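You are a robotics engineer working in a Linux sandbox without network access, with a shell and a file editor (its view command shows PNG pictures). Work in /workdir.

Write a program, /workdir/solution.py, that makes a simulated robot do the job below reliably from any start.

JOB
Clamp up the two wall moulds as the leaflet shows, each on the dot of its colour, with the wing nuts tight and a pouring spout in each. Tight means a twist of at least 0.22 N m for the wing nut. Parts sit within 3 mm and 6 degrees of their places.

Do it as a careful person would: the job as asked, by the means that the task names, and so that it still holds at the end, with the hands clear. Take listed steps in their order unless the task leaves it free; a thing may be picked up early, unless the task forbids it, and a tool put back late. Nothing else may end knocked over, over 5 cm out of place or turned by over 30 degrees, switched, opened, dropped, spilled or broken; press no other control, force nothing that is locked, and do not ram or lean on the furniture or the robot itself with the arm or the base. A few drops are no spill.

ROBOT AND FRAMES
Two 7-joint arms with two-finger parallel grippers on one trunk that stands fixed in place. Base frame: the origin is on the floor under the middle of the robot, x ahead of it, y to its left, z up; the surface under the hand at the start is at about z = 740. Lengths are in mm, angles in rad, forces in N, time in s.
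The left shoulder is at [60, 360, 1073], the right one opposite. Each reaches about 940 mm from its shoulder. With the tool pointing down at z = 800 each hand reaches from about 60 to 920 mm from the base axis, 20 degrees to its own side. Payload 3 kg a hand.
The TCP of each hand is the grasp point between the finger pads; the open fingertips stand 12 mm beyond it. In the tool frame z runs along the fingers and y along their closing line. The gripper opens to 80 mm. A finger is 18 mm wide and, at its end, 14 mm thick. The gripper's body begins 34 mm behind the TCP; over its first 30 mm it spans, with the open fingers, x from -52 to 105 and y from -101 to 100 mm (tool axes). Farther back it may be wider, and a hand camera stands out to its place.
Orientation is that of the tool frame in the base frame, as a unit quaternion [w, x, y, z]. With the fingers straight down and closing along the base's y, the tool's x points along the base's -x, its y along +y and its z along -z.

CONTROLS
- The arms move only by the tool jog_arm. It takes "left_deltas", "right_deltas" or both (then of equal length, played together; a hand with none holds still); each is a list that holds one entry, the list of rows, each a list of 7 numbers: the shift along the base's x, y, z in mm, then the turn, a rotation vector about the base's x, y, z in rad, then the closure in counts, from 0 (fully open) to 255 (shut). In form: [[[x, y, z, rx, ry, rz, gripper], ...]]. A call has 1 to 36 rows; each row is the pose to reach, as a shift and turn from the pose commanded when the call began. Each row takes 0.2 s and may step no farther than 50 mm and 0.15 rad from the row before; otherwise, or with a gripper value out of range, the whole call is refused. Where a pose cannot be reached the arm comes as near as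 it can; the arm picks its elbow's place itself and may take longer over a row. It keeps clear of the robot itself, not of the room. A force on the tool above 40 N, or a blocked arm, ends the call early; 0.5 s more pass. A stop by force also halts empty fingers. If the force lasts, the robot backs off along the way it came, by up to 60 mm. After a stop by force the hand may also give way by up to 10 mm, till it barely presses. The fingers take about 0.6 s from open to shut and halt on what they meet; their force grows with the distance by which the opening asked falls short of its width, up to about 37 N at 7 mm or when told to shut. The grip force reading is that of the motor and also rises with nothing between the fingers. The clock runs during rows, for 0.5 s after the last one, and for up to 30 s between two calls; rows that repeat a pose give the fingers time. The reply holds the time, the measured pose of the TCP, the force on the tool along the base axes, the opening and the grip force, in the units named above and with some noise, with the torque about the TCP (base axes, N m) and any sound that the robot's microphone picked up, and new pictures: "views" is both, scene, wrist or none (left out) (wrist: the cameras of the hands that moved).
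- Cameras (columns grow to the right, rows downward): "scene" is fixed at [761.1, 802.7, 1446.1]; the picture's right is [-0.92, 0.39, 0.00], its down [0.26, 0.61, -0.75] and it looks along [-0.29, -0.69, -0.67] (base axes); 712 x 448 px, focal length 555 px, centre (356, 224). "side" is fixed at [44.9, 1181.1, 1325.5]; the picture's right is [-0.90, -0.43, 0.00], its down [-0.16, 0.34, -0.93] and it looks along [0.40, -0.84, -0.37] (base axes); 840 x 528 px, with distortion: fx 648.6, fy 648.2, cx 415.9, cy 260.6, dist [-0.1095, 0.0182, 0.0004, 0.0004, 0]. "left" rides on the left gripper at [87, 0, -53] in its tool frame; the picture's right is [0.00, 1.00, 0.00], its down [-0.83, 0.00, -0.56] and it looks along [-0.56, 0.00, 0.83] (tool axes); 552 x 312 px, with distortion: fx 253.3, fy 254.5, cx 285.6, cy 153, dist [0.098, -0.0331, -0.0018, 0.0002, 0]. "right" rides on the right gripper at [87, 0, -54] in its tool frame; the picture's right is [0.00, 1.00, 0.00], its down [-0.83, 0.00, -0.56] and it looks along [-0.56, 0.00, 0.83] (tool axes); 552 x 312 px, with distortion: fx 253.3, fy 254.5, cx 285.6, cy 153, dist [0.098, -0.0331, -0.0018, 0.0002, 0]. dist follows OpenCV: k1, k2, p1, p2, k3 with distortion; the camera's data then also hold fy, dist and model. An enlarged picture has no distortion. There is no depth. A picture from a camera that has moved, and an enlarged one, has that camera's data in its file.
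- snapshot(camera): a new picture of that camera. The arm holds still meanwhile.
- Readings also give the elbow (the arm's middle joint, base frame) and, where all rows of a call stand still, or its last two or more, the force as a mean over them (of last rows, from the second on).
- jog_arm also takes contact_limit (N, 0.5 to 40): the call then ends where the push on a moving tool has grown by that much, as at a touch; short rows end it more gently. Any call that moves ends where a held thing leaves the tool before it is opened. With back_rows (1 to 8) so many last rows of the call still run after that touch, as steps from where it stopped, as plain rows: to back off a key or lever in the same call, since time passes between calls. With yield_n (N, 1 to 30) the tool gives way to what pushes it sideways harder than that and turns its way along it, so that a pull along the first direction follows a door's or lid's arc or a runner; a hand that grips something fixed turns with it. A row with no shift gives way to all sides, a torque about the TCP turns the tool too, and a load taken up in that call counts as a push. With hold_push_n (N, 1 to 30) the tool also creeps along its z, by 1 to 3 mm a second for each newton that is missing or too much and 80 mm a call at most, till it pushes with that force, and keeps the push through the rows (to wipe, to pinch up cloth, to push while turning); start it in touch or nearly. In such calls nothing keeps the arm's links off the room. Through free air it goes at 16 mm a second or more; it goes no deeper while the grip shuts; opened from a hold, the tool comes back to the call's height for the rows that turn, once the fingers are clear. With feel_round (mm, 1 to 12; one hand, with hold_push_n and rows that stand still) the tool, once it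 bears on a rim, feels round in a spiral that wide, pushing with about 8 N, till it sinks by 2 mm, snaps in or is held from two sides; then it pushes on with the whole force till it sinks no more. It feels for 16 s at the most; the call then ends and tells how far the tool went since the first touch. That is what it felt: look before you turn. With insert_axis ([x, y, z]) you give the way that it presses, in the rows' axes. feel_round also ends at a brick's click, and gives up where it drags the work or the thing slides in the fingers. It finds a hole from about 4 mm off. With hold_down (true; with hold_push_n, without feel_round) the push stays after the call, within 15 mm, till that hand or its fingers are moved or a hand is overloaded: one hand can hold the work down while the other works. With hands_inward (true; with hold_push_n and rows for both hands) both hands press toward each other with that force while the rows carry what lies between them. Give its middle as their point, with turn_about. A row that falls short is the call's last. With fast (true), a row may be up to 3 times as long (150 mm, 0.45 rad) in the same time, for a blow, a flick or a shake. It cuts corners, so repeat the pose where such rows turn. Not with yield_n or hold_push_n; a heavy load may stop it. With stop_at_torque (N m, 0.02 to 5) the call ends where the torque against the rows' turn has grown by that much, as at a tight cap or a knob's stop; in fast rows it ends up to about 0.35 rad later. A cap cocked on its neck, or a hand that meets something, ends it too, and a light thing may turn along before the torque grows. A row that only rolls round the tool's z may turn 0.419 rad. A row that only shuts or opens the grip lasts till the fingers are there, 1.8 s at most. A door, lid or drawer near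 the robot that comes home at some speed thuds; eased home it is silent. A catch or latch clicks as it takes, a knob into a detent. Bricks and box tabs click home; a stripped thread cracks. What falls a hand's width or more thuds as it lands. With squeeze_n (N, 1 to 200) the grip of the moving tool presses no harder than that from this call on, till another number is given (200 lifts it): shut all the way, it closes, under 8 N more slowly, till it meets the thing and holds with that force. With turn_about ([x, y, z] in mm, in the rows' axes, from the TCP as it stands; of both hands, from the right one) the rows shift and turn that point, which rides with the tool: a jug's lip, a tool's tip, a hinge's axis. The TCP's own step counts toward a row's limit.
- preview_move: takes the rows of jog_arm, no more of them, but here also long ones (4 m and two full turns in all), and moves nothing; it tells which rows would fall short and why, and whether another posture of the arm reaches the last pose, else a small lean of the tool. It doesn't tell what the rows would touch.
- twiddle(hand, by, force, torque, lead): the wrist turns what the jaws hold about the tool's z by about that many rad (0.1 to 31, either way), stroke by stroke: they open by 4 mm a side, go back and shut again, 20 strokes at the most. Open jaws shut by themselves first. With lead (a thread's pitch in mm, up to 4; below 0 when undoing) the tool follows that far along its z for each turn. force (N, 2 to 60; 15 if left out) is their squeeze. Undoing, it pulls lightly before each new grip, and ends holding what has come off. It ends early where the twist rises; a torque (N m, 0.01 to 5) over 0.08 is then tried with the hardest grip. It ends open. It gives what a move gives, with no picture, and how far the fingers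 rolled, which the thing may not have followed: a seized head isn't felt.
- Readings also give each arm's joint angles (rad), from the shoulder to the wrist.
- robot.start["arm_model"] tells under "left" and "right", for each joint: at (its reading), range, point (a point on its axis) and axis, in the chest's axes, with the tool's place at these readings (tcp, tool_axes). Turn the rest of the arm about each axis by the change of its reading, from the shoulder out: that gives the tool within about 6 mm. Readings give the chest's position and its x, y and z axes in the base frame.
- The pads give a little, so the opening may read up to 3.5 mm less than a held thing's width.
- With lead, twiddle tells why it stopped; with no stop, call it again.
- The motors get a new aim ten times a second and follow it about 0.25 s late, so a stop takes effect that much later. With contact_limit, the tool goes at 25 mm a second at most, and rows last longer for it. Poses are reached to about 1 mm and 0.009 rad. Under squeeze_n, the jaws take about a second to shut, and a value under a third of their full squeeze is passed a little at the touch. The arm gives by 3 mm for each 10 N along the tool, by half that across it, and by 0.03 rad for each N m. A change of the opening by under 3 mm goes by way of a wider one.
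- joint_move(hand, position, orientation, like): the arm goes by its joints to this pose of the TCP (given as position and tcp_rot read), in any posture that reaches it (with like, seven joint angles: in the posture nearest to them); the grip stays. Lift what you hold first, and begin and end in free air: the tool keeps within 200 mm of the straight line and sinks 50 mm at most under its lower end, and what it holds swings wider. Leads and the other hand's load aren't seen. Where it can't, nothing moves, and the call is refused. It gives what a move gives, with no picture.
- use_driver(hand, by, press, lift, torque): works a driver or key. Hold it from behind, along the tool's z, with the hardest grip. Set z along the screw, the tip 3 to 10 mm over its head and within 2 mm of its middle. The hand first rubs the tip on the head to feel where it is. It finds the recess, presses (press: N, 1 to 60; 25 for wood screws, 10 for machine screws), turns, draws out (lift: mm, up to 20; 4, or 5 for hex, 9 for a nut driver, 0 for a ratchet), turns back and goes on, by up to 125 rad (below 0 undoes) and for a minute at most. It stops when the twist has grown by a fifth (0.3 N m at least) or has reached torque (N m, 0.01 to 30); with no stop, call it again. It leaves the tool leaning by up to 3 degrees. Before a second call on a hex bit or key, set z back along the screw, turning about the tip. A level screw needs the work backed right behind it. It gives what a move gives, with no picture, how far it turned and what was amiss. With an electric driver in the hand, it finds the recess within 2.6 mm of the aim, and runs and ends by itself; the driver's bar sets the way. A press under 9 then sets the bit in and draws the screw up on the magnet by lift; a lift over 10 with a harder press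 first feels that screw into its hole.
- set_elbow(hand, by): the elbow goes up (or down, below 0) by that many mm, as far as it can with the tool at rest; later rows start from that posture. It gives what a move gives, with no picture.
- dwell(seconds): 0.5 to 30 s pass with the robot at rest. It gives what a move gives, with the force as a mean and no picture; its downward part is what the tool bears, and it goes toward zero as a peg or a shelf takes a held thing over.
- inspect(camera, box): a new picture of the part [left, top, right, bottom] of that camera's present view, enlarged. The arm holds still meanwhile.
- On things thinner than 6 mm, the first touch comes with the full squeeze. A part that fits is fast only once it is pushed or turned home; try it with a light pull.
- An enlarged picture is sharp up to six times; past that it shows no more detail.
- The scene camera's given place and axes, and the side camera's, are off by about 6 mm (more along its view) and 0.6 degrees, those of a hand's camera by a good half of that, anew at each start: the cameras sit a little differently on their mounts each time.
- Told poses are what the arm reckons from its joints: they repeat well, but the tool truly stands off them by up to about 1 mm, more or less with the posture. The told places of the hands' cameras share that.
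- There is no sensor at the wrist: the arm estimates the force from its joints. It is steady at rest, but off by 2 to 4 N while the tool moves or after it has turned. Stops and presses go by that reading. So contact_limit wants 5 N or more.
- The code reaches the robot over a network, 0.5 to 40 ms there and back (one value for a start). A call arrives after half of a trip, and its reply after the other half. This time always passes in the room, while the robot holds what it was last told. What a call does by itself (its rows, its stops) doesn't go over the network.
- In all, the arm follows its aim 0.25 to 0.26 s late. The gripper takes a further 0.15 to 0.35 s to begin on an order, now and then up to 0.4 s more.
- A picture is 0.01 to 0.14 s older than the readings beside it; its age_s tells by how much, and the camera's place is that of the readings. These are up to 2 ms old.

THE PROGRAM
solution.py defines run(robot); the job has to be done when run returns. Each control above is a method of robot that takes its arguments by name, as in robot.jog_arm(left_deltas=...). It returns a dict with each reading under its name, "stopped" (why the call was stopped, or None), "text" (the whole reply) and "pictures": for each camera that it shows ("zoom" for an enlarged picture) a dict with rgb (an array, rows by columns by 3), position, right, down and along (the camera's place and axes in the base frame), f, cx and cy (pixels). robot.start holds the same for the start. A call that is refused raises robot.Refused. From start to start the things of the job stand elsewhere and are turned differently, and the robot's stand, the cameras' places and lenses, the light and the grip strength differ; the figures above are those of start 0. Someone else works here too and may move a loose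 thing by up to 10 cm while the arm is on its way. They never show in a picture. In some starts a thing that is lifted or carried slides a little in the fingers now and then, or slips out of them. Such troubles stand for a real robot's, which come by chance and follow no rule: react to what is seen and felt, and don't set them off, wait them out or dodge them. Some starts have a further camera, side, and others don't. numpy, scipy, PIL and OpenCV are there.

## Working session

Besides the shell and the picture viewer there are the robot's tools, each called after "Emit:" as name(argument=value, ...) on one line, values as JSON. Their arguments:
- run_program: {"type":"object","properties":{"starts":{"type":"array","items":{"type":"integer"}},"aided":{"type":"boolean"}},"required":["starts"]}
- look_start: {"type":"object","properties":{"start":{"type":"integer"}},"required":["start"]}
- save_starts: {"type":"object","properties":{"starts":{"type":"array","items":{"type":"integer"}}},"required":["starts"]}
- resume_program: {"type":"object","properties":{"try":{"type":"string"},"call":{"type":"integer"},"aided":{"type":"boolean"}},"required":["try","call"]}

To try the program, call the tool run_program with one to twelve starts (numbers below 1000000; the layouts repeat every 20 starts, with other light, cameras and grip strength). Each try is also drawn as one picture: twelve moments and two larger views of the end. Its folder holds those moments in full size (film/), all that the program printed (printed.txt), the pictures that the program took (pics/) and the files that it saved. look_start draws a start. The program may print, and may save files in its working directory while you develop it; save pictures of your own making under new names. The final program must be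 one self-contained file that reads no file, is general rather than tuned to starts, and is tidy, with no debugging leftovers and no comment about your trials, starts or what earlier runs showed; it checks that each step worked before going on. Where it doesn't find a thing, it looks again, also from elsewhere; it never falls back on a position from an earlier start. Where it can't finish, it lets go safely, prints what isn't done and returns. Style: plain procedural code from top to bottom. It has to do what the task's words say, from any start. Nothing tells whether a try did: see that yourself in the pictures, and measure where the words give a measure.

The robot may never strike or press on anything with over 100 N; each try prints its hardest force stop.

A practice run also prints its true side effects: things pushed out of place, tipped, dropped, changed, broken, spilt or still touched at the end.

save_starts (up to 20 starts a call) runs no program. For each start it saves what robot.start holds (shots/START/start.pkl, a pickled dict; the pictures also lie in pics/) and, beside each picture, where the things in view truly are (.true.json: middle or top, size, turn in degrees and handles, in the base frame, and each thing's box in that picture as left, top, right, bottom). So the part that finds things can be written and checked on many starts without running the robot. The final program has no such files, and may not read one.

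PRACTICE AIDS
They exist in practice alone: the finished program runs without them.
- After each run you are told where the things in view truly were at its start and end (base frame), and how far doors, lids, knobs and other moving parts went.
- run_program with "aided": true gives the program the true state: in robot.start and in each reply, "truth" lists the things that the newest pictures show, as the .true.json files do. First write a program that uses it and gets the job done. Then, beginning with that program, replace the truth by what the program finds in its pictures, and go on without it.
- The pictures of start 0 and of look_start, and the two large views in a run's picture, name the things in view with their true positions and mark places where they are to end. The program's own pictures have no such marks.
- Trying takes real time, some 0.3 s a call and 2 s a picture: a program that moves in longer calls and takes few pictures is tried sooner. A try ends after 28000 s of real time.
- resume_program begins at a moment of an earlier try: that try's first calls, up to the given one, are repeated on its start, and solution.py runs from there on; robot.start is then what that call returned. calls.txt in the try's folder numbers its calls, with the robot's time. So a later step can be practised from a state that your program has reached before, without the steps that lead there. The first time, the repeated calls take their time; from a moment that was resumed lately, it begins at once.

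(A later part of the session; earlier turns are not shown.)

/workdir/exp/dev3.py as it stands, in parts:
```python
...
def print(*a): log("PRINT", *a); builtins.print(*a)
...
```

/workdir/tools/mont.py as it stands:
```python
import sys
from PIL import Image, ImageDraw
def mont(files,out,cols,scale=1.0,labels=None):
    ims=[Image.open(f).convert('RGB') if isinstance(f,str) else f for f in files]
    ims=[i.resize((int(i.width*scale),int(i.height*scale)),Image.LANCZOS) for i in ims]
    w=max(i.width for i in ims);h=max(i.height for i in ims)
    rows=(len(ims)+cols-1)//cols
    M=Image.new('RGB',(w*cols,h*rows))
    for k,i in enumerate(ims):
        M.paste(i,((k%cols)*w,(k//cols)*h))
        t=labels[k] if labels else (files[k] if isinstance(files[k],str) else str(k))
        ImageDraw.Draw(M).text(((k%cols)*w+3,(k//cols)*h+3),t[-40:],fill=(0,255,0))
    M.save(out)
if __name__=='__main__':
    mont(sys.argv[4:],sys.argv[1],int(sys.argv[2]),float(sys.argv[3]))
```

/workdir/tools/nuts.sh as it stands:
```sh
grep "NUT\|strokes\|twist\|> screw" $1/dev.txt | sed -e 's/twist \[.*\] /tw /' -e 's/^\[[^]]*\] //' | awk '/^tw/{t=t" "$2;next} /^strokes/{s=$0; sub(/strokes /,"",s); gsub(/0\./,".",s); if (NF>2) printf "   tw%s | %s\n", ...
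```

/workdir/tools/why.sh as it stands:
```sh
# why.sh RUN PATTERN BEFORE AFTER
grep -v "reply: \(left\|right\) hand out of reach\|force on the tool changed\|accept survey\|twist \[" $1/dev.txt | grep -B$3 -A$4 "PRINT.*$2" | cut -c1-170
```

```bash
cd /workdir && for s in 2 7 13; do echo == $s; bash tools/nuts.sh runs/021_start$s | cut -c1-230; done; cat tools/picks.py; python tools/picks.py runs/021_start* runs/020_start* runs/019_start* 2>&1 | tail -70
```

```text
== 2
   last tw z
> screw left nut 1
   tw | .35:-.21 .35:.04 .35:-.13 .35:-.06 .35:.05 .35:.08 .35:.01 .35:-.09 .30:-.02
   tw | .35:-.18 .35:.11 .35:-.19 .35:.04 .35:-.11 .35:.06 .35:-.09 .35:.05 .30:.02
   tw | .35:-.16 .35:-.11 .35:.11 .35:-.02 .35:-.15 .35:-.02 .35:-.12 .35:-.06 .30:.01
   tw | .35:-.13 .34:.09
   tw | .35:-.04 .35:.0 .35:-.2 .35:.01 .35:-.01 .35:.05 .35:.1 .35:-.13 .30:.07
   tw | .35:-.05 .35:-.11 .35:-.01 .35:-.01 .35:-.1 .35:-.08 .35:.1 .35:-.05 .30:.1
   tw | .35:-.03 .35:-.12 .35:-.06 .35:-.01 .35:-.13 .35:-.06 .35:.03 .35:.06 .30:.03
   tw | .35:-.11 .35:.08 .35:-.25 .35:.06 .35:-.14 .35:.12 .35:-.15 .35:.21 .30:.04
   tw 0.2 0.34 0.27 0.55 0.78 | .35:-.11 .35:.16 .35:.38 .35:.56 .10:.56 .35:1.02 .10:1.15
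   last tw 0.12 z 67.76 65.54 65.13 64.15 64.61 63.07 63.80 62.82 63.23 63.04 62.30 62.11 61.83 61.64
> screw right nut 2
   tw | .35:-.04 .35:-.03 .35:.18 .35:.0 .35:-.14 .35:.06 .35:-.05 .35:.06 .30:-.07
   tw | .35:.01 .35:-.06 .35:.14 .35:-.04 .35:.04 .35:-.12 .35:.01 .35:.06 .30:.06
   tw | .35:-.17 .35:.11 .35:.03 .35:-.09 .35:.03 .35:-.01 .35:-.01 .35:.14 .30:.13
   tw 0.33 0.22 0.15 0.27 0.39 0.44 0.67 | .35:-.1 .35:.07 .35:.46 .10:.37 .35:.42 .35:.37 .35:.45 .10:.69 .10:.84
   last tw 0.0 z 67.69 68.79 68.15 67.75 67.14 66.60 66.71 65.61 65.35 64.45 63.45 62.85 62.61 62.13 62.55
> screw left nut 3
   tw | .35:-.11 .35:-.2 .35:.03 .35:-.03 .35:.09 .35:-.16 .35:-.01 .35:-.2 .30:.09
   tw | .35:-.11 .35:-.17 .35:.08 .35:-.11 .35:-.09 .35:-.03 .35:.03 .35:-.13 .30:.24
   tw | .35:.0 .35:-.09 .35:.05 .35:-.14 .35:.0 .35:-.11 .35:.0 .35:-.09 .30:.12
   tw 0.07 0.47 0.28 0.39 0.34 0.44 0.73 | .35:-.05 .35:-.13 .35:.03 .35:.3 .35:.75 .10:.48 .10:.63 .10:.59 .10:.73 .10:.74
   last tw 0.06 z 67.98 67.35 64.77 66.10 65.59 65.55 64.94 64.50 62.89 63.22 61.50 61.13 62.26 63.30
> screw left nut 1
   tw 0.39 0.38 0.61 | .15:.05 .15:-.27 .15:.16 .15:.51 .10:.66 .10:.82
   last tw -0.01 z 62.65 60.85 63.19
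> screw left nut 2
   tw 0.7 | .15:.04 .15:-.18 .15:.07 .15:.73
   last tw 0.18 z 62.57 61.80
== 7
   last tw z
> screw left nut 1
   tw | .35:.04 .35:.02 .35:.0 .35:-.09 .35:.16 .35:.14 .35:-.07 .35:-.07 .30:.04
   tw | .35:-.05 .35:.0 .35:.04 .35:.16 .35:-.02 .35:.13 .35:-.11 .35:-.12 .30:-.03
   tw | .35:-.05 .35:.0 .35:.13 .35:.09 .35:-.04 .35:.0 .35:-.05 .35:.18 .30:-.11
   tw 0.25 0.31 0.45 0.61 | .35:.2 .35:.36 .35:.17 .35:.61 .10:.85 .10:.94
   tw 0.23 0.23 0.43 0.64 0.47 0.64 0.69 | .15:-.14 .15:-.08 .15:.31 .15:.72 .10:.73 .10:.92 .10:.9 .10:.96
   last tw -0.08 z 68.20 66.88 65.83 66.25 65.32 65.23 65.03 64.39 64.31 63.03 62.25 62.86 61.61 62.79 61.51
> screw right nut 2
   tw | .35:-.02 .35:.02 .35:-.15 .35:.1 .35:.02 .35:.07 .35:-.01 .35:-.09 .30:.04
   tw | .35:.01 .34:-.12
   tw | .35:.03 .35:-.01 .35:-.1 .35:.11 .35:-.01 .35:-.08 .35:.0 .35:-.04 .30:.04
   tw | .35:-.06 .35:-.02 .35:.15 .35:.0 .35:-.12 .35:-.08 .35:-.02 .35:.09 .30:-.03
   tw | .35:.1 .35:.14 .35:-.05 .35:-.04 .35:-.02 .35:-.03 .35:.01 .35:.05 .30:-.06
   tw 0.26 0.28 0.54 0.58 | .35:.01 .35:.23 .35:.22 .35:.48 .35:.45 .10:.64 .10:.9
   last tw -0.02 z 67.30 67.70 67.18 66.38 65.67 65.35 64.63 64.11 63.84 63.98 62.51 62.77 62.15 60.95
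> screw left nut 3
   tw | .35:.17 .35:-.17 .35:.01 .35:.21 .35:-.2 .35:.13 .35:-.09 .35:.23 .30:.01
   tw | .35:.19 .35:.05 .35:-.16 .35:-.02 .35:.06 .35:.08 .35:.02 .35:.01 .30:-.07
   tw | .35:.19 .35:-.05 .35:.0 .35:.0 .35:-.01 .35:.06 .35:.15 .35:-.13 .30:-.05
   tw | .35:.11 .35:.1 .35:.02 .35:.11 .35:-.13 .35:.07 .35:-.09 .35:.09 .30:.06
   tw 0.26 0.31 0.35 0.49 0.54 0.51 0.64 | .35:.02 .35:.25 .35:.42 .35:.47 .10:.63 .10:.71 .10:.7 .10:.66 .10:.98
   last tw -0.01 z 67.59 67.40 67.21 66.54 65.46 65.21 65.34 65.60 63.99 63.37 63.48 62.75 61.77 61.41 61.90
> screw left nut 1
   tw 0.23 0.53 0.62 | .15:-.1 .15:.13 .15:.44 .15:.7 .10:1.11
   last tw 0.07 z 62.41 61.84 62.09
> screw right nut 2
   tw 0.49 0.92 | .15:-.08 .15:.04 .15:.23 .15:.6 .10:1.25
   last tw -0.02 z 62.13 62.43
== 13
   last tw z
> screw left nut 1
   tw | .35:.03 .35:-.11 .35:-.07 .35:.09 .35:.01 .35:-.1 .35:.03 .35:.12 .30:-.09
   tw 0.32 0.06 0.25 0.59 | .35:.05 .35:.06 .35:.04 .35:.37 .10:.24 .35:.44 .35:.8
   last tw -0.1 z 67.81 68.10 67.64 66.13 65.37 65.52 64.80 64.97 64.66 63.60 64.53 62.88 63.05
> screw left nut 2
   tw | .35:.12 .35:-.07 .35:-.08 .35:-.04 .35:.16 .35:.04 .35:-.18 .35:.07 .30:.1
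   tw | .35:.06 .35:-.03 .35:.22 .35:-.03 .35:-.16 .35:.19 .35:-.04 .35:-.09 .30:.04
   tw | .35:-.06 .35:.05 .35:.04 .35:-.03 .35:-.29 .35:.15 .35:.1 .35:.17 .30:-.06
   tw 0.18 0.62 | .35:.0 .35:.24 .35:.12 .35:.34 .35:.82
   tw 0.26 0.44 0.46 0.82 | .15:-.09 .15:.12 .15:.17 .15:.55 .10:.8 .10:.99
   last tw 0.12 z 67.77 66.57 66.60 65.69 65.64 66.95 65.53 64.93 64.82 63.62 63.79 62.99 63.72 63.02 62.99
> screw right nut 3
   tw | .35:.01 .35:-.05 .35:.01 .35:.01 .35:.02 .35:-.06 .35:.11 .35:-.08 .30:.01
   tw | .35:.06 .32:-.01
   tw | .35:-.08 .35:.07 .35:-.04 .35:-.02 .35:.13 .35:-.11 .35:.05 .35:-.04 .30:.15
   tw 0.29 -0.01 0.31 0.16 0.42 0.48 0.53 0.59 | .35:.01 .35:.46 .10:.05 .35:.65 .10:.42 .35:.65 .10:.64 .10:.75 .10:.82
   last tw -0.06 z 68.12 67.51 67.68 66.69 65.79 65.91 65.73 65.08 64.38 63.25 62.36 64.01 63.10 62.75 61.01
> screw left nut 1
   tw 0.23 0.65 | .15:.09 .15:-.17 .15:.3 .15:.84
   last tw 0.13 z 61.14 60.91 60.41
> screw left nut 2
   tw 0.29 0.5 0.76 | .15:-.16 .15:-.06 .15:.37 .10:.52 .10:.94
   last tw -0.23 z 60.32 61.53
exec(open('/workdir/tools/off.py').read())
import re
for d in sys.argv[1:]:
    out=[]
    for l in open(d+'/dev.txt'):
        if m:=re.search(r'> pick \w+ (nut \d) (\d+)',l):
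            k=int(m[2]); G=GRASPS['nut']; out.append(f"| {m[1][-1]} w{G[1][k]:.0f} c{G[2][k]:.1f}"); on=True; t=0
        elif '> pick' in l or '> start_nut' in l: on=False
        elif out and on and 'last_look' in l and not t: t=1; out.append('lying'*(float(l.split('tilt ')[1].split()[0])>30))
        elif out and on and 'Setback' in l: out.append('SLIP' if 'slipped' in l or 'left the tool' in l else 'x')
    print(d[5:],' '.join(o for o in out if o))
021_start10 | 1 w36 c0.0 | 1 w36 c0.0 x | 1 w16 c0.0 | 2 w16 c0.0 | 3 w16 c0.0
021_start12 | 1 w16 c0.0 | 2 w16 c0.0 SLIP | 2 w35 c1.0 lying SLIP x | 2 w35 c1.0 lying SLIP | 2 w35 c1.0 lying | 2 w35 c1.2 lying SLIP | 2 w16 c0.0 | 3 w36 c0.0 | 3 w16 c0.0 | 3 w16 c0.0
021_start13 | 1 w35 c1.8 x | 1 w16 c0.0 | 1 w36 c0.0 x | 1 w16 c0.0 | 2 w16 c0.0 | 3 w36 c0.0 | 3 w16 c0.0
021_start14 | 1 w16 c0.0 | 2 w36 c0.0 | 2 w16 c0.0 | 3 w16 c0.0
021_start15 | 1 w16 c0.0 | 1 w16 c0.0 | 2 w16 c0.0 | 3 w16 c0.0 | 3 w16 c0.0
021_start16 | 1 w16 c0.0 | 2 w16 c0.0 | 3 w16 c0.0
021_start18 | 1 w16 c0.0 | 2 w3 c0.5 | 2 w36 c0.0 | 2 w16 c0.0 | 3 w16 c0.0
021_start19 | 1 w16 c0.0 | 2 w16 c0.0 | 3 w16 c0.0
021_start2 | 1 w16 c0.0 | 2 w16 c0.0 | 3 w16 c0.0 x x x | 3 w16 c0.0
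021_start4 | 1 w35 c1.2 lying | 1 w16 c0.0 | 2 w16 c0.0 | 3 w16 c0.0
021_start5 | 3 w36 c0.2 | 1 w3 c0.5 x x | 1 w16 c0.0 | 2 w16 c0.0 x x x | 2 w16 c0.0 x x x | 2 w16 c0.0 | 3 w16 c0.0
021_start7 | 1 w16 c0.0 | 2 w16 c0.0 | 3 w3 c0.5 | 3 w16 c0.0
020_start12 
020_start13 
020_start14 
020_start15 
020_start16 
020_start17 
020_start18 
020_start19 
Traceback (most recent call last):
  File "/workdir/tools/picks.py", line 5, in <module>
    for l in open(d+'/dev.txt'):
             ~~~~^^^^^^^^^^^^^^
FileNotFoundError: [Errno 2] No such file or directory: 'runs/019_start8/dev.txt'
```

```bash
cd /workdir && grep -il "crack" runs/0[12]*/dev.txt | head; grep -h -o "sound[^|]*" runs/021*/dev.txt | sort | uniq -c; bash tools/why.sh runs/021_start12 "" 14 1 | cut -c1-160 | head -130
```

```text
[204 336.6 482] accept sight_plate plate [780.9  34.  749.7] yaw -82.3 tilt 0.1 q 0.60/1188 ERR [ 0.9 -1.  -1.3] -0.3 0.1
[206 338.3 487] seat blue keyed half change [-0.29  0.05  0.28] [ 0.  -0.2  0.2] q [0.63, 0.65] open 54.8
[208 341.2 493] seat blue keyed half change [-0.    0.03  0.02] [-0.  0. -0.] q [0.57, 0.57] open 54.8
[210 346.0 499] feel True left [ 0.28  0.91 10.36] F [1.1 1.3 1.5]
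[211 351.6 512]    reply: the right tool went since the first touch: [-0.6, 0.2, -4.5] | stopped in row 3 (right hand): it sank and bear
[212 353.4 515] feel True left [-0.   -0.01  5.89] F [-0.2 -0.4  0.5]
[214 357.1 518] > check_placed blue keyed half
[218 363.7 528] accept look_again blue keyed half [788.9 -24.  763.5] yaw -82.1 tilt 0.5 q 0.78/739 ERR [ 1. -1. -1.] -0.1 0.5
[218 363.7 528] accept check_placed plate [780.9  34.  749.9] yaw -82.2 tilt 0.4 q 0.46/2249 ERR [ 0.7 -1.1 -1.1] -0.2 0.4
[218 363.7 528] miss blue keyed half 0.9
[218 363.7 529] > fetch pink holed half
[218 363.7 529] > pick left pink holed half 0
[222 373.9 540] accept last_look pink holed half [687.6 312.6 750. ] yaw 9.7 tilt 0.2 q 1.00/183 ERR [-0.4  0.6 -1. ] -0.3 0.2
[224 376.0 544] REJECT last_look pink holed half [691.  314.8 750.4] yaw 9.4 tilt 2.6 q 0.09/211 ERR [ -4.7 -47.9  -0.7] 2.4 2.6
[224 376.0 544] PRINT Setback: the pink holed half is no longer where it was
[224 376.0 544] > recover 1
--
[488 747.3 1190] accept watch_nut plate [778.6  41.1 750.7] yaw -82.6 tilt 0.1 q 0.60/741 ERR [-0.3  0.1 -0.3] -0.6 0.1
[488 747.3 1190] accept watch_nut nut 1 [777.7  41.4 812.1] yaw 4.5 tilt 1.3 q 0.62/223 ERR [-1.1  0.4 -0.9] -0.5 1.3
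[488 747.3 1190] NUT nut 1 z 61.41 yaw 1.52 plate [778.6  41.1 750.7] yaw -82.6 tilt 0.1 []
[520 782.3 1264] strokes 0.35:-0.06 0.35:-0.08 0.35:0.3 0.35:0.32 0.35:0.96 0.10:0.71 0.10:0.88
[521 782.3 1265] accept watch_nut plate [778.1  41.5 750.2] yaw -83.0 tilt 0.2 q 0.61/309 ERR [-0.9  0.6 -0.8] 0.0 0.2
[521 782.3 1266] accept watch_nut nut 1 [778.  41. 812.] yaw -72.2 tilt 0.6 q 0.70/233 ERR [-0.9  0.1 -1. ] -0.2 0.6
[521 782.3 1266] NUT nut 1 z 61.75 yaw 0.19 plate [778.1  41.5 750.2] yaw -83.0 tilt 0.2 []
[526 789.5 1272] > fetch nut 2
[526 789.5 1273] > pick left nut 2 24
[529 794.6 1277] accept last_look nut 2 [524.2  60.  739.7] yaw 86.9 tilt 0.6 q 0.85/215 ERR [-0.7  1.1 -0.3] -0.1 0.6
[531 796.9 1280] accept last_look nut 2 [524.3  60.1 739.9] yaw 86.8 tilt 0.3 q 0.96/209 ERR [-0.7  1.1 -0.1] -0.2 0.3
[533 800.4 1282] feel False left [-0.09  0.12 -0.2 ] F [ 0.4 -1.  -2. ]
[535 803.9 1286]    reply: stopped in row 9 (left hand): the held thing left the tool; the commanded pose is now the measured one
[535 803.9 1286] seat nut 2 change [ 0. -0.  0.] [0. 0. 0.] q [] open 0.0
[535 803.9 1286] PRINT Setback: the nut 2 has slipped from the fingers
[535 803.9 1286] > recover 1
[536 805.4 1287] > survey 0
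[556 831.9 1318] accept find_plate plate [776.5  40.2 749.5] yaw -82.9 tilt 2.3 q 0.34/4805 ERR [-1.1 -0.4 -1.5] 0.1 2.3
[561 840.9 1329] accept find_small_parts nut 2 [509.7  58.  747.3] yaw -110.1 tilt 90.9 q 0.70/486 ERR [-0.7  0.5 -0.9] -1.1 0.9
[561 840.9 1329] > fetch nut 2
[561 840.9 1360] > pick left nut 2 651
[565 874.8 1381] accept last_look nut 2 [509.4  58.  747.6] yaw -109.4 tilt 90.4 q 0.85/255 ERR [-1.   0.4 -0.5] -0.4 0.4
[567 877.0 1384] accept last_look nut 2 [509.4  58.  747.3] yaw -109.4 tilt 90.0 q 0.83/266 ERR [-1.1  0.3 -0.7] -0.4 0.0
[569 880.8 1386] feel False left [0.1  0.02 0.19] F [1.1 0.7 0. ]
[571 883.6 1389]    reply: stopped in row 3 (left hand): the held thing left the tool; the commanded pose is now the measured one
[571 883.6 1389] seat nut 2 change [ 0. -0.  0.] [0. 0. 0.] q [] open 0.0
[571 883.6 1389] PRINT Setback: the nut 2 has slipped from the fingers
[571 883.6 1389] > recover 2
[572 885.1 1390] > survey -60
[573 889.5 1394] PRINT Setback: the left hand was stopped on its way (None)
[573 889.5 1394] > recover 3
[574 891.0 1395] > survey 50
[594 914.0 1419] accept find_plate plate [776.5  40.2 750. ] yaw -82.9 tilt 1.8 q 0.41/4271 ERR [-1.4 -0.5 -1. ] 0.1 1.8
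[598 922.3 1432] accept find_small_parts nut 2 [507.8  69.  746.4] yaw -86.5 tilt 89.5 q 0.67/515 ERR [-1.2  0.5 -1.6] 0.5 -0.5
[598 922.3 1433] > fetch nut 2
[598 922.3 1463] > pick left nut 2 447
[602 956.1 1481] accept last_look nut 2 [507.8  68.8 747.7] yaw -87.5 tilt 90.1 q 0.77/255 ERR [-1.2  0.3 -0.3] -0.5 0.1
[604 958.4 1484] accept last_look nut 2 [507.9  68.5 747.3] yaw -87.3 tilt 89.8 q 0.86/265 ERR [-1.1  0.1 -0.6] -0.3 -0.2
[606 961.9 1486] feel False left [-0.14  0.08 -0.21] F [-0.5  0.7 -0.2]
[609 966.3 1492] seat nut 2 change [-0.19 -0.59  0.41] [-1.9  2.5  0.4] q [0.94, 0.94] open 33.7
[609 966.3 1492] > set_down left
[610 969.0 1495]    reply: heard: thud | stopped in row 6 (left hand): the held thing left the tool; the commanded pose is now the measur
[610 969.0 1495] PRINT Setback: the left hand was stopped on its way (stopped in row 6 (left hand): the held thing left the tool; the commanded pose is now the 
[610 969.0 1495] > recover 4
--
[641 1040.5 1587] accept last_look nut 2 [478.2  31.5 747.2] yaw -89.6 tilt 90.0 q 0.84/265 ERR [-0.8  0.4 -0.8] -0.6 -0.0
[643 1044.3 1590] feel False left [-0.25 -0.51 -0.21] F [-1.4  0.9 -0.5]
[646 1048.7 1594] seat nut 2 change [-0.28 -0.41  0.19] [ 1.8  2.3 -0.6] q [0.86, 0.86] open 33.7
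[646 1048.7 1594] > set_down left
[648 1055.5 1602] seat nut 2 change [ 0.07 -0.02  0.  ] [ 0.1 -0.1 -0.1] q [0.85, 0.84] open 33.7
[650 1058.8 1606] seat nut 2 change [ 0.03 -0.01 -0.02] [-0.   0.1 -0. ] q [0.83, 0.84] open 33.7
[652 1063.2 1610] feel True left [-0.33 -0.19  4.82] F [ 0.9  0.9 -0.1]
[660 1077.0 1626] accept look_again nut 2 [449.7  30.1 746.7] yaw 135.3 tilt 90.2 q 0.69/417 ERR [-0.3  0.2 -1.3] 0.3 0.2
[660 1077.0 1626] > fetch nut 2
[660 1077.0 1657] > pick left nut 2 816
[663 1110.7 1675] accept last_look nut 2 [449.9  29.6 748.9] yaw 135.0 tilt 90.8 q 0.66/200 ERR [ 0.  -0.3  0.8] -0.0 0.8
[665 1112.9 1678] accept last_look nut 2 [450.1  29.8 748.4] yaw 135.0 tilt 90.4 q 0.64/200 ERR [ 0.1 -0.2  0.3] 0.0 0.4
[667 1116.7 1680] feel False left [ 0.09 -0.28 -0.01] F [ 1.1  0.8 -0.6]
[669 1120.6 1685] seat nut 2 change [ 0. -0. -0.] [-0. -0.  0.] q [] open 2.6
[669 1120.6 1685] PRINT Setback: the nut 2 has slipped from the fingers
[669 1120.6 1685] > recover 5
--
[1200 1846.1 2751] feel False left [ 0.13  0.07 -0.4 ] F [ 0.3 -0.4 -0.3]
[1203 1850.1 2757] seat spout 1 change [-0.69 -0.05  0.42] [ 0.1  0.  -0. ] q [0.96, 0.96] open 29.4
[1203 1850.1 2757] > put_in left
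[1207 1856.4 2766] accept sight_plate plate [777.   44.8 750.8] yaw -83.5 tilt 0.4 q 0.50/2467 ERR [-1.1 -0.  -0.2] -0.5 0.4
[1209 1858.0 2769] seat spout 1 change [0.05 0.02 0.03] [-0.1  0.   0. ] q [0.93, 0.93] open 29.4
[1211 1860.2 2772] seat spout 1 change [ 0.02 -0.   -0.01] [0. 0. 0.] q [0.93, 0.93] open 29.4
[1213 1868.8 2781] feel True left [ 0.77 -0.35  5.93] F [-0.7 -0.7 -0.3]
[1215 1872.8 2785] > check_placed spout 1
[1219 1879.9 2792] accept look_again spout 1 [770.5 103.  792. ] yaw -53.4 tilt 0.2 q 0.98/403 ERR [-0.6  0.9 -1. ] 74.6 0.2
[1219 1879.9 2792] accept check_placed plate [777.   45.2 749.7] yaw -83.5 tilt 0.3 q 0.47/2758 ERR [-0.9  0.4 -1.3] -0.5 0.3
[1219 1879.9 2792] miss spout 1 0.93
[1219 1879.9 2792] > fetch spout 2
[1219 1879.9 2793] > pick left spout 2 34
[1222 1885.2 2797] REJECT last_look spout 2 [856.2 373.7 744.6] yaw -0.5 tilt 3.1 q 0.38/208 ERR [ 3.6  0.5 -6.4] 53.5 3.1
[1222 1885.2 2797] PRINT Setback: the spout 2 is no longer where it was
[1222 1885.2 2797] > recover 1
[1223 1886.8 2798] > survey 0
[1244 1913.8 2822] accept find_plate plate [775.5  43.6 749.5] yaw -83.3 tilt 1.9 q 0.34/5929 ERR [-1.3 -1.1 -1.5] -0.3 1.9
[1244 1913.8 2823] > fetch spout 2
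[1244 1913.8 2825] > pick left spout 2 430
[1247 1921.3 2830] accept last_look spout 2 [854.  371.8 747. ] yaw -0.5 tilt 1.0 q 0.58/211 ERR [ 1.2 -0.5 -4. ] 53.5 1.0
[1249 1923.1 2832] REJECT last_look spout 2 [855.7 370.3 748.1] yaw -0.5 tilt 1.0 q 0.42/221 ERR [ 3.1 -1.7 -2.9] 53.5 1.0
[1249 1923.1 2832] PRINT Setback: the spout 2 is no longer where it was
[1249 1923.1 2832] > recover 2
--
[1270 1951.4 2859] > pick left spout 2 430
[1273 1958.8 2864] accept last_look spout 2 [854.  371.8 747.4] yaw -0.5 tilt 1.1 q 0.60/214 ERR [ 1.2 -0.6 -3.6] 53.5 1.1
[1275 1960.6 2866] accept last_look spout 2 [854.8 371.1 748.6] yaw -0.5 tilt 1.5 q 0.46/221 ERR [ 2.4 -1.  -2.4] 53.5 1.5
[1277 1964.4 2868] feel False left [0.54 0.1  0.77] F [0.3 0.  0.7]
[1280 1968.6 2874] seat spout 2 change [ 2.5  -0.02 -0.06] [ 0.8  0.  -0.2] q [0.92, 0.92] open 29.4
[1280 1968.6 2874] > put_in left
[1285 1975.6 2884] accept sight_plate plate [776.7  45.9 750.4] yaw -83.6 tilt 0.3 q 0.37/2119 ERR [-1.1  0.9 -0.6] -0.6 0.3
[1287 1977.3 2887] seat spout 2 change [-0.05 -0.02  0.03] [ 0.2 -0.1 -0. ] q [0.8, 0.8] open 29.4
[1289 1979.4 2891] seat spout 2 change [ 0.08  0.02 -0.04] [-0.1  0.1  0. ] q [0.81, 0.81] open 29.4
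[1291 1988.2 2904] feel True left [ 0.05 -0.39  6.18] F [-1.4  0.1  0.6]
[1293 1991.8 2907] > check_placed spout 2
[1297 1996.9 2912] accept look_again spout 2 [784.3 -11.5 792. ] yaw -23.7 tilt 0.3 q 0.99/403 ERR [-0.8  0.5 -1. ] 53.3 0.3
[1297 1996.9 2912] accept check_placed plate [777.3  45.7 749.9] yaw -84.1 tilt 0.5 q 0.39/2564 ERR [-0.4  0.8 -1.1] -1.1 0.5
[1297 1996.9 2912] miss spout 2 0.82
[1300 2003.9 2917] PRINT Both moulds are clamped up.
[1300 2003.9 2917] PRINT 2917 s
```

```bash
cd /workdir && for s in 2 5 10 13; do echo == $s; grep "seat nut\|> pick.*nut\|PRINT Setback\|put_away\|start_nut\|set_down" runs/021_start$s/dev.txt | cut -c1-150; done | head -150
```

```text
== 2
[165 289.9 431] > set_down right
[212 384.0 564] PRINT Setback: the pink holed half is no longer where it was
[340 588.4 886] > pick left nut 1 24
[350 604.6 905] seat nut 1 change [ 0.83  0.23 -0.31] [-0.1  0.4  0.2] q [0.82, 0.82] open 15.0
[356 612.7 919] seat nut 1 change [-0.05  0.03  0.04] [ 0.1 -0.2 -0. ] q [0.79, 0.79] open 15.0
[358 614.6 923] seat nut 1 change [-0.01 -0.01  0.02] [-0.4 -0.1  0.1] q [0.85, 0.86] open 15.0
[360 618.5 929] > start_nut left
[541 836.2 1352] > pick right nut 2 0
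[554 862.1 1377] seat nut 2 change [-0.28 -0.69 -1.04] [-0.3  0.4  0.5] q [0.89, 0.89] open 15.0
[560 869.6 1390] seat nut 2 change [-0.18 -0.    0.18] [ 0.3 -0.3 -0.2] q [0.83, 0.83] open 15.0
[562 871.6 1393] seat nut 2 change [ 0.24  0.01 -0.14] [-0.2  0.1  0.1] q [0.86, 0.86] open 15.0
[564 875.8 1399] > start_nut right
[729 1079.5 1718] > pick right nut 3 0
[740 1098.4 1736] seat nut 3 change [ 0.13 -0.27 -0.75] [ 0.   0.2 -0.1] q [0.82, 0.83] open 15.0
[740 1098.4 1736] > set_down right
[742 1101.3 1741] seat nut 3 change [-0.22 -0.    0.14] [-0. -0. -0.] q [0.9, 0.9] open 15.0
[744 1104.4 1746] seat nut 3 change [-13.99  -0.87   4.7 ] [ 1.2 33.6  2.4] q [0.28, 0.35] open 15.0
[744 1104.4 1746] PRINT Setback: the nut 3 sits badly in the fingers
[745 1106.5 1748] > set_down right
[745 1106.5 1748] PRINT Setback: the nut 3 cannot be put down as it sits in the fingers
[746 1108.5 1751] > set_down right
[746 1108.5 1751] PRINT Setback: the nut 3 cannot be put down as it sits in the fingers
[747 1110.6 1753] > put_away right
[785 1173.8 1824] > pick left nut 3 24
[795 1190.6 1840] seat nut 3 change [ 0.44 -0.29 -0.55] [-0.2  0.1  0.2] q [0.84, 0.84] open 15.0
[801 1200.3 1855] seat nut 3 change [-0.09 -0.02  0.07] [ 0.1 -0.1 -0.1] q [0.82, 0.82] open 15.0
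[803 1202.5 1858] seat nut 3 change [ 0.23  0.02 -0.14] [-0.3  0.1  0.1] q [0.82, 0.81] open 15.0
[805 1207.5 1864] > start_nut left
== 5
[106 168.5 264] > pick right nut 3 416
[117 189.7 289] seat nut 3 change [-0.29  0.16 -0.65] [1.3 0.1 1.4] q [0.76, 0.74] open 34.7
[117 189.7 289] > set_down right
[119 195.9 301] seat nut 3 change [-0.16 -0.06  0.15] [-0.2  0.2 -0.4] q [0.77, 0.8] open 34.7
[121 199.0 307] seat nut 3 change [ 0.02 -0.15 -0.03] [-0.4  0.1 -1. ] q [0.79, 0.82] open 34.7
[141 241.0 364] > set_down left
[266 471.8 737] PRINT Setback: the blue holed half does not sit in its place
[323 561.7 872] > pick right nut 1 48
[333 585.8 897] seat nut 1 change [ 3.36  0.57 -3.37] [1.6 0.1 9.5] q [0.39, 0.44] open 2.7
[333 585.8 897] > set_down right
[336 588.5 902] seat nut 1 change [ 1.08 -1.37 -0.7 ] [1.7 1.8 3. ] q [0.45, 0.0] open 2.7
[338 591.7 908] seat nut 1 change [-0.  0.  0.] [0. 0. 0.] q [0.15, 0.0] open 2.7
[338 591.7 908] PRINT Setback: the nut 1 is not to be seen in the fingers
[339 593.9 911] > set_down right
[341 597.5 917] seat nut 1 change [-0.  0.  0.] [0. 0. 0.] q [0.0, 0.0] open 2.7
[341 597.5 917] PRINT Setback: the nut 1 is not to be seen in the fingers
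[342 599.4 919] > set_down right
[345 601.6 923] seat nut 1 change [-8.82 -2.24 -4.16] [-3.5 25.6 -2.7] q [0.0, 0.92] open 2.7
[347 604.9 930] seat nut 1 change [ 2.62  2.33 -1.15] [-2.4 -5.  -2.2] q [0.53, 0.5] open 2.7
[356 621.0 949] > pick left nut 1 24
[367 641.3 972] seat nut 1 change [ 0.35 -0.88 -0.93] [-0.3 -0.1 -0.2] q [0.92, 0.92] open 15.2
[373 650.2 988] seat nut 1 change [ 0.19 -0.02 -0.1 ] [-0.1  0.1 -0. ] q [0.9, 0.91] open 15.2
[375 652.2 991] seat nut 1 change [-0.17 -0.    0.09] [-0.1 -0.1 -0.1] q [0.92, 0.92] open 15.2
[377 656.0 998] > start_nut left
[528 843.1 1376] > pick left nut 2 0
[538 860.6 1392] seat nut 2 change [ 0.17 -0.41 -1.52] [-0.4  0.1 -0.3] q [0.96, 0.96] open 15.2
[544 867.6 1403] seat nut 2 change [0.75 0.69 3.95] [ 1.1 38.7 -0.8] q [0.25, 0.51] open 14.8
[544 867.6 1403] PRINT Setback: the nut 2 sits badly in the fingers
[545 869.6 1406] > set_down left
[545 869.6 1406] PRINT Setback: the nut 2 cannot be put down as it sits in the fingers
[546 871.7 1408] > set_down left
[546 871.7 1408] PRINT Setback: the nut 2 cannot be put down as it sits in the fingers
[547 873.6 1410] > put_away left
[585 940.5 1479] > pick left nut 2 24
[596 959.9 1498] seat nut 2 change [ 1.07 -0.44 -1.11] [ 0.1  0.1 -0.8] q [0.92, 0.93] open 15.2
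[602 966.9 1511] seat nut 2 change [-0.   -0.02  0.03] [-0.  -0.1 -0.1] q [0.85, 0.85] open 15.2
[604 969.1 1514] seat nut 2 change [-0.06  0.01  0.03] [-0.  -0.   0.1] q [0.88, 0.88] open 15.2
[615 996.3 1563] seat nut 2 change [-7.3  -3.57 -3.54] [  0.6 -21.9   2.5] q [0.25, 0.37] open 14.8
[617 998.2 1567] seat nut 2 change [-5.33  5.03 -5.46] [ -2.9 -28.4  -4.6] q [0.23, 0.47] open 14.8
[617 998.2 1567] PRINT Setback: the nut 2 sits badly in the fingers
[618 1000.5 1569] > set_down left
[621 1009.4 1581] seat nut 2 change [-3.54  3.31 -2.59] [  3.1 -30.9  -1.6] q [0.36, 0.62] open 14.8
[621 1009.4 1581] PRINT Setback: the nut 2 sits badly in the fingers
[622 1011.3 1584] > set_down left
[622 1011.3 1584] PRINT Setback: the nut 2 cannot be put down as it sits in the fingers
[623 1013.3 1586] > put_away left
[658 1075.6 1658] > pick left nut 2 24
[669 1091.3 1676] seat nut 2 change [ 0.42 -0.85 -1.15] [0.1 0.  0.5] q [0.82, 0.91] open 15.2
[675 1098.2 1688] seat nut 2 change [ 0.04 -0.07 -0.01] [-0.2  0.1 -0.5] q [0.81, 0.8] open 15.2
[677 1100.5 1692] seat nut 2 change [-0.09  0.    0.06] [-0.4 -0.1  0.1] q [0.87, 0.88] open 15.2
[681 1111.8 1713] > start_nut left
[852 1322.7 2083] > pick right nut 3 24
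[865 1348.8 2108] seat nut 3 change [ 1.12 -0.38 -0.82] [0.  0.3 0.3] q [0.82, 0.82] open 15.2
[871 1356.3 2121] seat nut 3 change [-0.29  0.05  0.23] [-0.1 -0.1 -0.2] q [0.8, 0.8] open 15.2
[873 1358.5 2124] seat nut 3 change [ 0.24  0.02 -0.16] [0.1 0.  0.5] q [0.84, 0.84] open 15.2
[875 1362.7 2130] > start_nut right
== 10
[257 424.2 671] > pick right nut 1 414
[269 449.4 698] seat nut 1 change [-0.41  0.25 -0.52] [-1.1 -0.3 -1.3] q [0.8, 0.81] open 34.6
[269 449.4 698] > set_down right
[271 453.4 705] seat nut 1 change [ 0.32  0.1  -0.22] [0.7 0.5 1.9] q [0.79, 0.79] open 34.6
[273 456.4 711] seat nut 1 change [-0.08  0.01  0.07] [ 0.1  0.1 -0.4] q [0.84, 0.84] open 34.6
[282 472.2 733] > pick right nut 1 132
[287 484.0 745] PRINT Setback: the nut 1 is no longer where it was
[313 523.3 794] > pick right nut 1 0
[323 539.7 812] seat nut 1 change [-0.07  0.02 -0.85] [ 0.3  0.3 -0.5] q [0.93, 0.93] open 15.0
[331 551.0 830] seat nut 1 change [ 0.07 -0.04 -0.1 ] [-0.2  0.1  0. ] q [0.87, 0.87] open 15.0
[333 553.0 833] seat nut 1 change [ 0.04  0.03 -0.01] [-0.1  0.1  0.2] q [0.81, 0.81] open 15.0
[337 566.2 862] > start_nut right
[485 748.0 1251] > pick right nut 2 0
[495 764.3 1268] seat nut 2 change [ 0.52  0.04 -0.48] [-0.2  0.4 -0.5] q [0.85, 0.85] open 15.0
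[504 773.5 1284] seat nut 2 change [-0.18  0.01  0.09] [ 0.1 -0.2  0.4] q [0.81, 0.83] open 15.0
[506 775.5 1289] seat nut 2 change [ 0.17  0.04 -0.14] [0.3 0.3 0.2] q [0.83, 0.84] open 15.0
[508 779.9 1295] > start_nut right
[705 1010.3 1694] > pick left nut 3 24
[716 1030.8 1713] seat nut 3 change [ 0.78  0.36 -0.5 ] [ 0.1  0.3 -0.4] q [0.95, 0.95] open 15.0
[722 1039.3 1728] seat nut 3 change [-0.12 -0.05  0.11] [-0.6 -0.2 -1. ] q [0.83, 0.83] open 15.0
[724 1041.3 1731] seat nut 3 change [ 0.11  0.08 -0.06] [ 0.7 -0.   0.9] q [0.86, 0.86] open 15.0
[726 1045.9 1738] > start_nut left
[985 1364.3 2229] PRINT Setback: the spout 1 is no longer where it was
== 13
[187 354.7 531] PRINT Setback: the blue keyed half is not where it was left
[241 472.6 715] PRINT Setback: the blue keyed half sits badly in the fingers
[242 474.6 718] > set_down right
[367 695.6 1071] > pick right nut 1 721
[379 722.8 1095] PRINT Setback: the fingers did not get hold of the nut 1
[412 772.3 1157] > pick right nut 1 0
[423 796.5 1181] seat nut 1 change [ 0.72 -0.23 -0.74] [ 0.3 -0.1 -0.1] q [0.95, 0.95] open 14.9
[423 796.5 1181] > set_down right
[426 801.5 1189] seat nut 1 change [ 0.15  0.02 -0.11] [-0.1  0.4 -0.3] q [0.89, 0.89] open 14.9
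[428 805.0 1194] seat nut 1 change [ 0.11  0.01 -0.07] [-0.2  0.1  0.3] q [0.87, 0.87] open 14.9
[436 821.9 1216] > pick right nut 1 408
[446 841.3 1235] seat nut 1 change [-0.34 -0.3  -0.26] [-5.8  0.7 -5.6] q [0.7, 0.72] open 34.3
[446 841.3 1235] > set_down right
[448 845.7 1242] seat nut 1 change [ 0.53  0.6  -0.36] [4.3 0.8 6.6] q [0.72, 0.77] open 34.3
[448 845.7 1242] PRINT Setback: the nut 1 sits badly in the fingers
[449 847.9 1244] > set_down right
[452 851.9 1251] seat nut 1 change [-0.34  0.12  0.44] [2.4 2.4 2.9] q [0.72, 0.71] open 34.3
[454 855.0 1256] seat nut 1 change [ 1.24 -0.22 -0.44] [-1.8 -6.6 -0.2] q [0.89, 0.89] open 34.3
[463 872.2 1275] > pick left nut 1 24
[474 893.0 1297] seat nut 1 change [0.55 0.2  0.46] [-0.   0.2  0.4] q [0.93, 0.93] open 14.9
[480 900.7 1311] seat nut 1 change [-0.26 -1.08  0.36] [-4.9  0.5 -0.1] q [0.52, 0.51] open 14.9
[482 902.8 1315] seat nut 1 change [ 0.17  0.39 -0.05] [ 1.  -0.1 -1.2] q [0.47, 0.48] open 14.9
[486 915.2 1338] > start_nut left
[607 1077.7 1593] > pick left nut 2 24
[617 1094.7 1609] seat nut 2 change [ 0.32 -0.1  -0.21] [-0.1  0.1 -1.2] q [0.89, 0.89] open 14.9
[623 1102.0 1624] seat nut 2 change [-0.22  0.02  0.17] [-0.2 -0.1  0.1] q [0.82, 0.83] open 14.9
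[625 1104.2 1627] seat nut 2 change [ 0.08 -0.   -0.05] [-0.   0.1 -0.1] q [0.82, 0.82] open 14.9
[629 1118.1 1646] > start_nut left
[790 1320.4 1958] > pick right nut 3 276
[802 1344.3 1977] seat nut 3 change [-0.4   0.67  0.28] [ 0.3  0.2 -0.2] q [0.84, 0.84] open 34.6
[802 1344.3 1977] > set_down right
[804 1347.2 1982] seat nut 3 change [0.03 0.09 0.01] [ 0.3 -0.3  1.3] q [0.83, 0.84] open 34.3
[806 1350.5 1987] seat nut 3 change [-0.02 -0.09 -0.01] [-0.4  0.1 -1.3] q [0.82, 0.86] open 34.3
[814 1365.7 2003] > pick right nut 3 0
[825 1385.8 2020] seat nut 3 change [ 0.93  0.1  -0.87] [ 0.2 -0.1  0.2] q [0.89, 0.9] open 14.9
[831 1392.5 2031] seat nut 3 change [-0.11 -0.15  0.38] [-0.2  0.1 10.5] q [0.85, 0.46] open 14.6
[833 1394.7 2034] seat nut 3 change [ 0.   -0.03  0.01] [-0.1  0.1 -0. ] q [0.87, 0.87] open 14.6
[835 1399.6 2041] > start_nut right
```

```bash
cd /workdir && cat > tools/qs.py <<'E'
import re,sys,collections,numpy as np
D=collections.defaultdict(list)
for d in sys.argv[1:]:
    for l in open(d+'/dev.txt'):
        if m:=re.search(r'seat (.*?) change .* q \[([\d.]+), ([\d.]+)\] open ([\d.]+)',l):
            k=[w for w in ('keyed','holed','bar','nut','spout') if w in m[1]][0]
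            if k=='nut': k+=str(int(round(float(m[4])/16)))
            D['seat '+k].append(max(float(m[2]),float(m[3])))
        elif m:=re.search(r'(accept|REJECT) (\w+) (.*?) \[.* q ([\d.]+)/',l):
            k=[w for w in ('keyed','holed','bar','nut','spout','plate','board','leaflet') if w in m[3]][0]
            D[f'{m[2]} {k} {m[1]}'].append(float(m[4]))
for k in sorted(D):
    v=np.sort(D[k]); print(k,len(v),(v[-4:] if 'REJ' in k else v[:5]),'med',np.median(v).round(2))
E
python tools/qs.py runs/021_start*
```

```text
calibrate plate accept 24 [0.58 0.58 0.58 0.58 0.6 ] med 0.62
check_placed plate REJECT 6 [0.24 0.27 0.3  0.3 ] med 0.26
check_placed plate accept 80 [0.3  0.31 0.31 0.33 0.34] med 0.49
find_flat_parts bar accept 12 [0.87 0.89 0.9  0.93 0.93] med 0.94
find_flat_parts holed accept 26 [0.85 0.94 0.95 0.97 0.97] med 0.98
find_flat_parts keyed accept 27 [0.62 0.66 0.67 0.67 0.68] med 0.79
find_furniture board accept 24 [0.28 0.32 0.34 0.38 0.39] med 0.56
find_furniture leaflet accept 24 [0.44 0.44 0.52 0.6  0.6 ] med 0.69
find_plate plate accept 36 [0.16 0.23 0.26 0.28 0.3 ] med 0.41
find_small_parts nut REJECT 1 [0.3] med 0.3
find_small_parts nut accept 47 [0.61 0.66 0.67 0.68 0.68] med 0.74
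find_small_parts spout accept 31 [0.76 0.81 0.91 0.91 0.92] med 0.96
last_look bar accept 26 [0.89 0.91 0.92 0.93 0.96] med 0.99
last_look holed REJECT 2 [0.07 0.09] med 0.08
last_look holed accept 52 [0.98 0.98 0.98 0.98 0.99] med 1.0
last_look keyed REJECT 1 [0.08] med 0.08
last_look keyed accept 75 [0.7  0.7  0.7  0.72 0.73] med 0.83
last_look nut REJECT 1 [0.15] med 0.15
last_look nut accept 121 [0.61 0.64 0.66 0.69 0.71] med 0.81
last_look plate accept 6 [0.63 0.68 0.69 0.69 0.69] med 0.69
last_look spout REJECT 4 [0.17 0.24 0.38 0.42] med 0.31
last_look spout accept 51 [0.43 0.46 0.52 0.53 0.57] med 0.96
look_again bar accept 13 [0.78 0.78 0.81 0.83 0.84] med 0.88
look_again holed accept 26 [0.69 0.72 0.75 0.78 0.79] med 0.9
look_again keyed REJECT 2 [0.19 0.24] med 0.22
look_again keyed accept 35 [0.71 0.77 0.78 0.78 0.79] med 0.83
look_again nut accept 16 [0.68 0.69 0.73 0.73 0.73] med 0.76
look_again spout accept 24 [0.75 0.92 0.95 0.96 0.97] med 0.98
seat bar 39 [0.84 0.85 0.86 0.87 0.88] med 0.98
seat holed 75 [0.82 0.83 0.84 0.86 0.86] med 0.93
seat keyed 98 [0.54 0.55 0.56 0.56 0.57] med 0.75
seat nut0 12 [0.   0.15 0.44 0.45 0.47] med 0.72
seat nut1 131 [0.35 0.37 0.46 0.47 0.48] med 0.87
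seat nut2 29 [0.72 0.72 0.75 0.76 0.77] med 0.84
seat spout 76 [0.74 0.75 0.79 0.79 0.8 ] med 0.94
sight_plate plate REJECT 1 [0.11] med 0.11
sight_plate plate accept 128 [0.27 0.34 0.36 0.36 0.37] med 0.52
survey bar accept 10 [0.5  0.59 0.67 0.68 0.89] med 0.9
survey holed REJECT 2 [0.08 0.11] med 0.1
survey holed accept 17 [0.56 0.62 0.66 0.7  0.73] med 0.87
survey keyed REJECT 1 [0.13] med 0.13
survey keyed accept 9 [0.7  0.75 0.77 0.79 0.8 ] med 0.8
survey nut REJECT 8 [0.19 0.25 0.33 0.44] med 0.19
survey nut accept 38 [0.46 0.47 0.48 0.49 0.51] med 0.55
survey spout REJECT 7 [0.4  0.42 0.43 0.45] med 0.4
survey spout accept 36 [0.47 0.47 0.48 0.48 0.49] med 0.57
watch_nut nut accept 604 [0.38 0.38 0.43 0.43 0.47] med 0.77
watch_nut plate accept 604 [0.26 0.29 0.3  0.31 0.31] med 0.63
```

```bash
cd /workdir && grep -H "\(watch_nut plate\|sight_plate plate\|check_placed plate\).* q 0\.\(2\|3[0-1]\)\|watch_nut nut.* q 0\.\(3\|4[0-3]\)" runs/021_start*/dev.txt | sed 's/runs.021_//; s/dev.txt://' | cut -c1-150
```

```text
start13/[367 695.6 1066] REJECT check_placed plate [783.3  50.3 749.4] yaw -89.8 tilt 0.4 q 0.27/2246 ERR [ 0.5  0.2 -1.6] 0.2 0.4
start13/[995 1608.6 2379] accept watch_nut plate [779.9  46.2 750.4] yaw -88.9 tilt 2.9 q 0.31/686 ERR [-1.3 -0.9 -0.6] 0.1 2.9
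start15/[244 414.8 630] accept check_placed plate [711.9 133.6 750.8] yaw -73.4 tilt 0.0 q 0.31/2388 ERR [-0.1  0.6 -0.2] 0.6 0.0
start16/[283 482.0 733] REJECT check_placed plate [729.9  22.8 751. ] yaw 77.4 tilt 0.9 q 0.30/2262 ERR [-0.7 -0.1 -0. ] 0.4 0.9
start18/[520 805.0 1316] accept watch_nut nut 2 [747.6 211.1 817.9] yaw 17.3 tilt 5.3 q 0.43/252 ERR [0.7 0.  0.9] 7.3 5.3
start19/[302 520.5 784] accept check_placed plate [749.3  22.4 751.1] yaw 100.5 tilt 0.3 q 0.31/2214 ERR [-0.5 -0.6  0.1] -0.5 0.3
start2/[340 588.4 885] accept check_placed plate [717.2  70.1 750.3] yaw 76.4 tilt 0.1 q 0.30/2179 ERR [ 0.2 -0.9 -0.7] 0.4 0.1
start2/[370 634.3 959] accept watch_nut plate [720.3  70.4 752.3] yaw 76.5 tilt 1.3 q 0.26/490 ERR [ 2.5 -0.6  1.3] 0.5 1.3
start2/[377 644.4 977] accept watch_nut plate [720.4  69.9 752.6] yaw 76.5 tilt 1.4 q 0.31/483 ERR [ 2.5 -0.9  1.6] 0.5 1.4
start2/[384 654.2 992] accept watch_nut plate [720.8  70.2 752.6] yaw 76.3 tilt 1.8 q 0.29/508 ERR [ 2.6 -0.8  1.6] 0.3 1.8
start2/[421 699.0 1080] accept watch_nut plate [719.5  70.7 751.9] yaw 75.9 tilt 1.4 q 0.30/526 ERR [ 1.6 -0.3  0.9] -0.1 1.4
start2/[808 1213.7 1876] accept watch_nut nut 3 [746.4 180.4 818.8] yaw 169.6 tilt 3.8 q 0.38/261 ERR [ 0.9 -0.2  0.8] -12.4 3.8
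start2/[821 1231.0 1901] accept watch_nut nut 3 [743.3 180.2 816. ] yaw -157.5 tilt 5.9 q 0.38/265 ERR [-1.3  0.1 -1.1] 6.5 5.9
start2/[1055 1542.6 2367] accept sight_plate plate [718.6  68.1 750.3] yaw 76.2 tilt 0.3 q 0.27/2988 ERR [ 0.4 -0.9 -0.7] 0.2 0.3
start4/[1066 1576.6 2470] REJECT check_placed plate [699.7 -60.5 750. ] yaw -90.9 tilt 1.1 q 0.21/2773 ERR [ 2.2 -0.1 -1. ] 0.1 1.1
start5/[266 471.8 737] REJECT check_placed plate [694.5  41.7 752.9] yaw -90.2 tilt 0.8 q 0.24/2317 ERR [-0.6 -2.8  1.9] -0.2 0.8
start5/[323 561.7 866] REJECT check_placed plate [696.2  44.7 750.6] yaw -90.1 tilt 0.5 q 0.30/2221 ERR [ 0.9 -0.3 -0.4] -0.1 0.5
start7/[928 1537.6 2356] accept watch_nut nut 3 [772.  175.  817.7] yaw -179.7 tilt 6.6 q 0.43/240 ERR [0.8 0.1 0.7] -7.7 6.6
```

```bash
cd /workdir && python tools/mont.py view/m.png 3 0.9 runs/021_start2/o0370_plate.jpg runs/021_start2/o0808_nut_3.jpg runs/021_start2/o1055_plate.jpg runs/021_start4/o1066_plate.jpg runs/021_start13/o0995_plate.jpg runs/021_start13/o0367_plate.jpg; python -c "
from PIL import Image; print(Image.open('/workdir/view/m.png').size)"; grep -A0 "^\[3[5-9][0-9] " runs/021_start2/dev.txt | grep -v reply | cut -c1-140 | head -20
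```

```text
(1488, 566)
[350 604.6 905] seat nut 1 change [ 0.83  0.23 -0.31] [-0.1  0.4  0.2] q [0.82, 0.82] open 15.0
[350 604.6 905] > put_in left
[354 610.5 915] accept sight_plate plate [717.4  70.7 750.2] yaw 76.3 tilt 0.7 q 0.37/2187 ERR [-0.  -0.2 -0.8] 0.3 0.7
[356 612.7 919] seat nut 1 change [-0.05  0.03  0.04] [ 0.1 -0.2 -0. ] q [0.79, 0.79] open 15.0
[358 614.6 923] seat nut 1 change [-0.01 -0.01  0.02] [-0.4 -0.1  0.1] q [0.85, 0.86] open 15.0
[360 618.5 929] feel True left [-0.39 -0.    6.47] F [ 0.6  0.6 -0.4]
[360 618.5 929] > start_nut left
[362 624.7 943] > screw left nut 1
[362 624.7 943] strokes 3.10:-0.43
[363 624.7 944] accept watch_nut plate [717.2  70.5 750.9] yaw 76.3 tilt 0.6 q 0.44/497 ERR [-0.1 -0.4 -0.1] 0.3 0.6
[363 624.7 944] accept watch_nut nut 1 [717.8  70.8 818.7] yaw -177.4 tilt 0.6 q 0.77/238 ERR [ 0.7 -0.3  0.7] -0.4 0.6
[363 624.7 944] NUT nut 1 z 67.76 yaw -1.29 plate [717.2  70.5 750.9] yaw 76.3 tilt 0.6 []
[369 634.3 958] strokes 3.10:-0.18
[370 634.3 959] accept watch_nut plate [720.3  70.4 752.3] yaw 76.5 tilt 1.3 q 0.26/490 ERR [ 2.5 -0.6  1.3] 0.5 1.3
[370 634.3 960] accept watch_nut nut 1 [717.3  71.  817.8] yaw -175.5 tilt 0.5 q 0.77/241 ERR [ 0.3 -0.1 -0.2] -0.5 0.5
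[370 634.3 960] NUT nut 1 z 65.54 yaw -1.26 plate [720.3  70.4 752.3] yaw 76.5 tilt 1.3 []
[376 644.4 976] strokes 3.10:-0.39
[377 644.4 977] accept watch_nut plate [720.4  69.9 752.6] yaw 76.5 tilt 1.4 q 0.31/483 ERR [ 2.5 -0.9  1.6] 0.5 1.4
[377 644.4 977] accept watch_nut nut 1 [717.9  70.6 817.7] yaw -173.4 tilt 0.6 q 0.75/242 ERR [ 0.8 -0.4  0.7] -0.4 0.6
[377 644.4 977] NUT nut 1 z 65.13 yaw -1.22 plate [720.4  69.9 752.6] yaw 76.5 tilt 1.4 []
```

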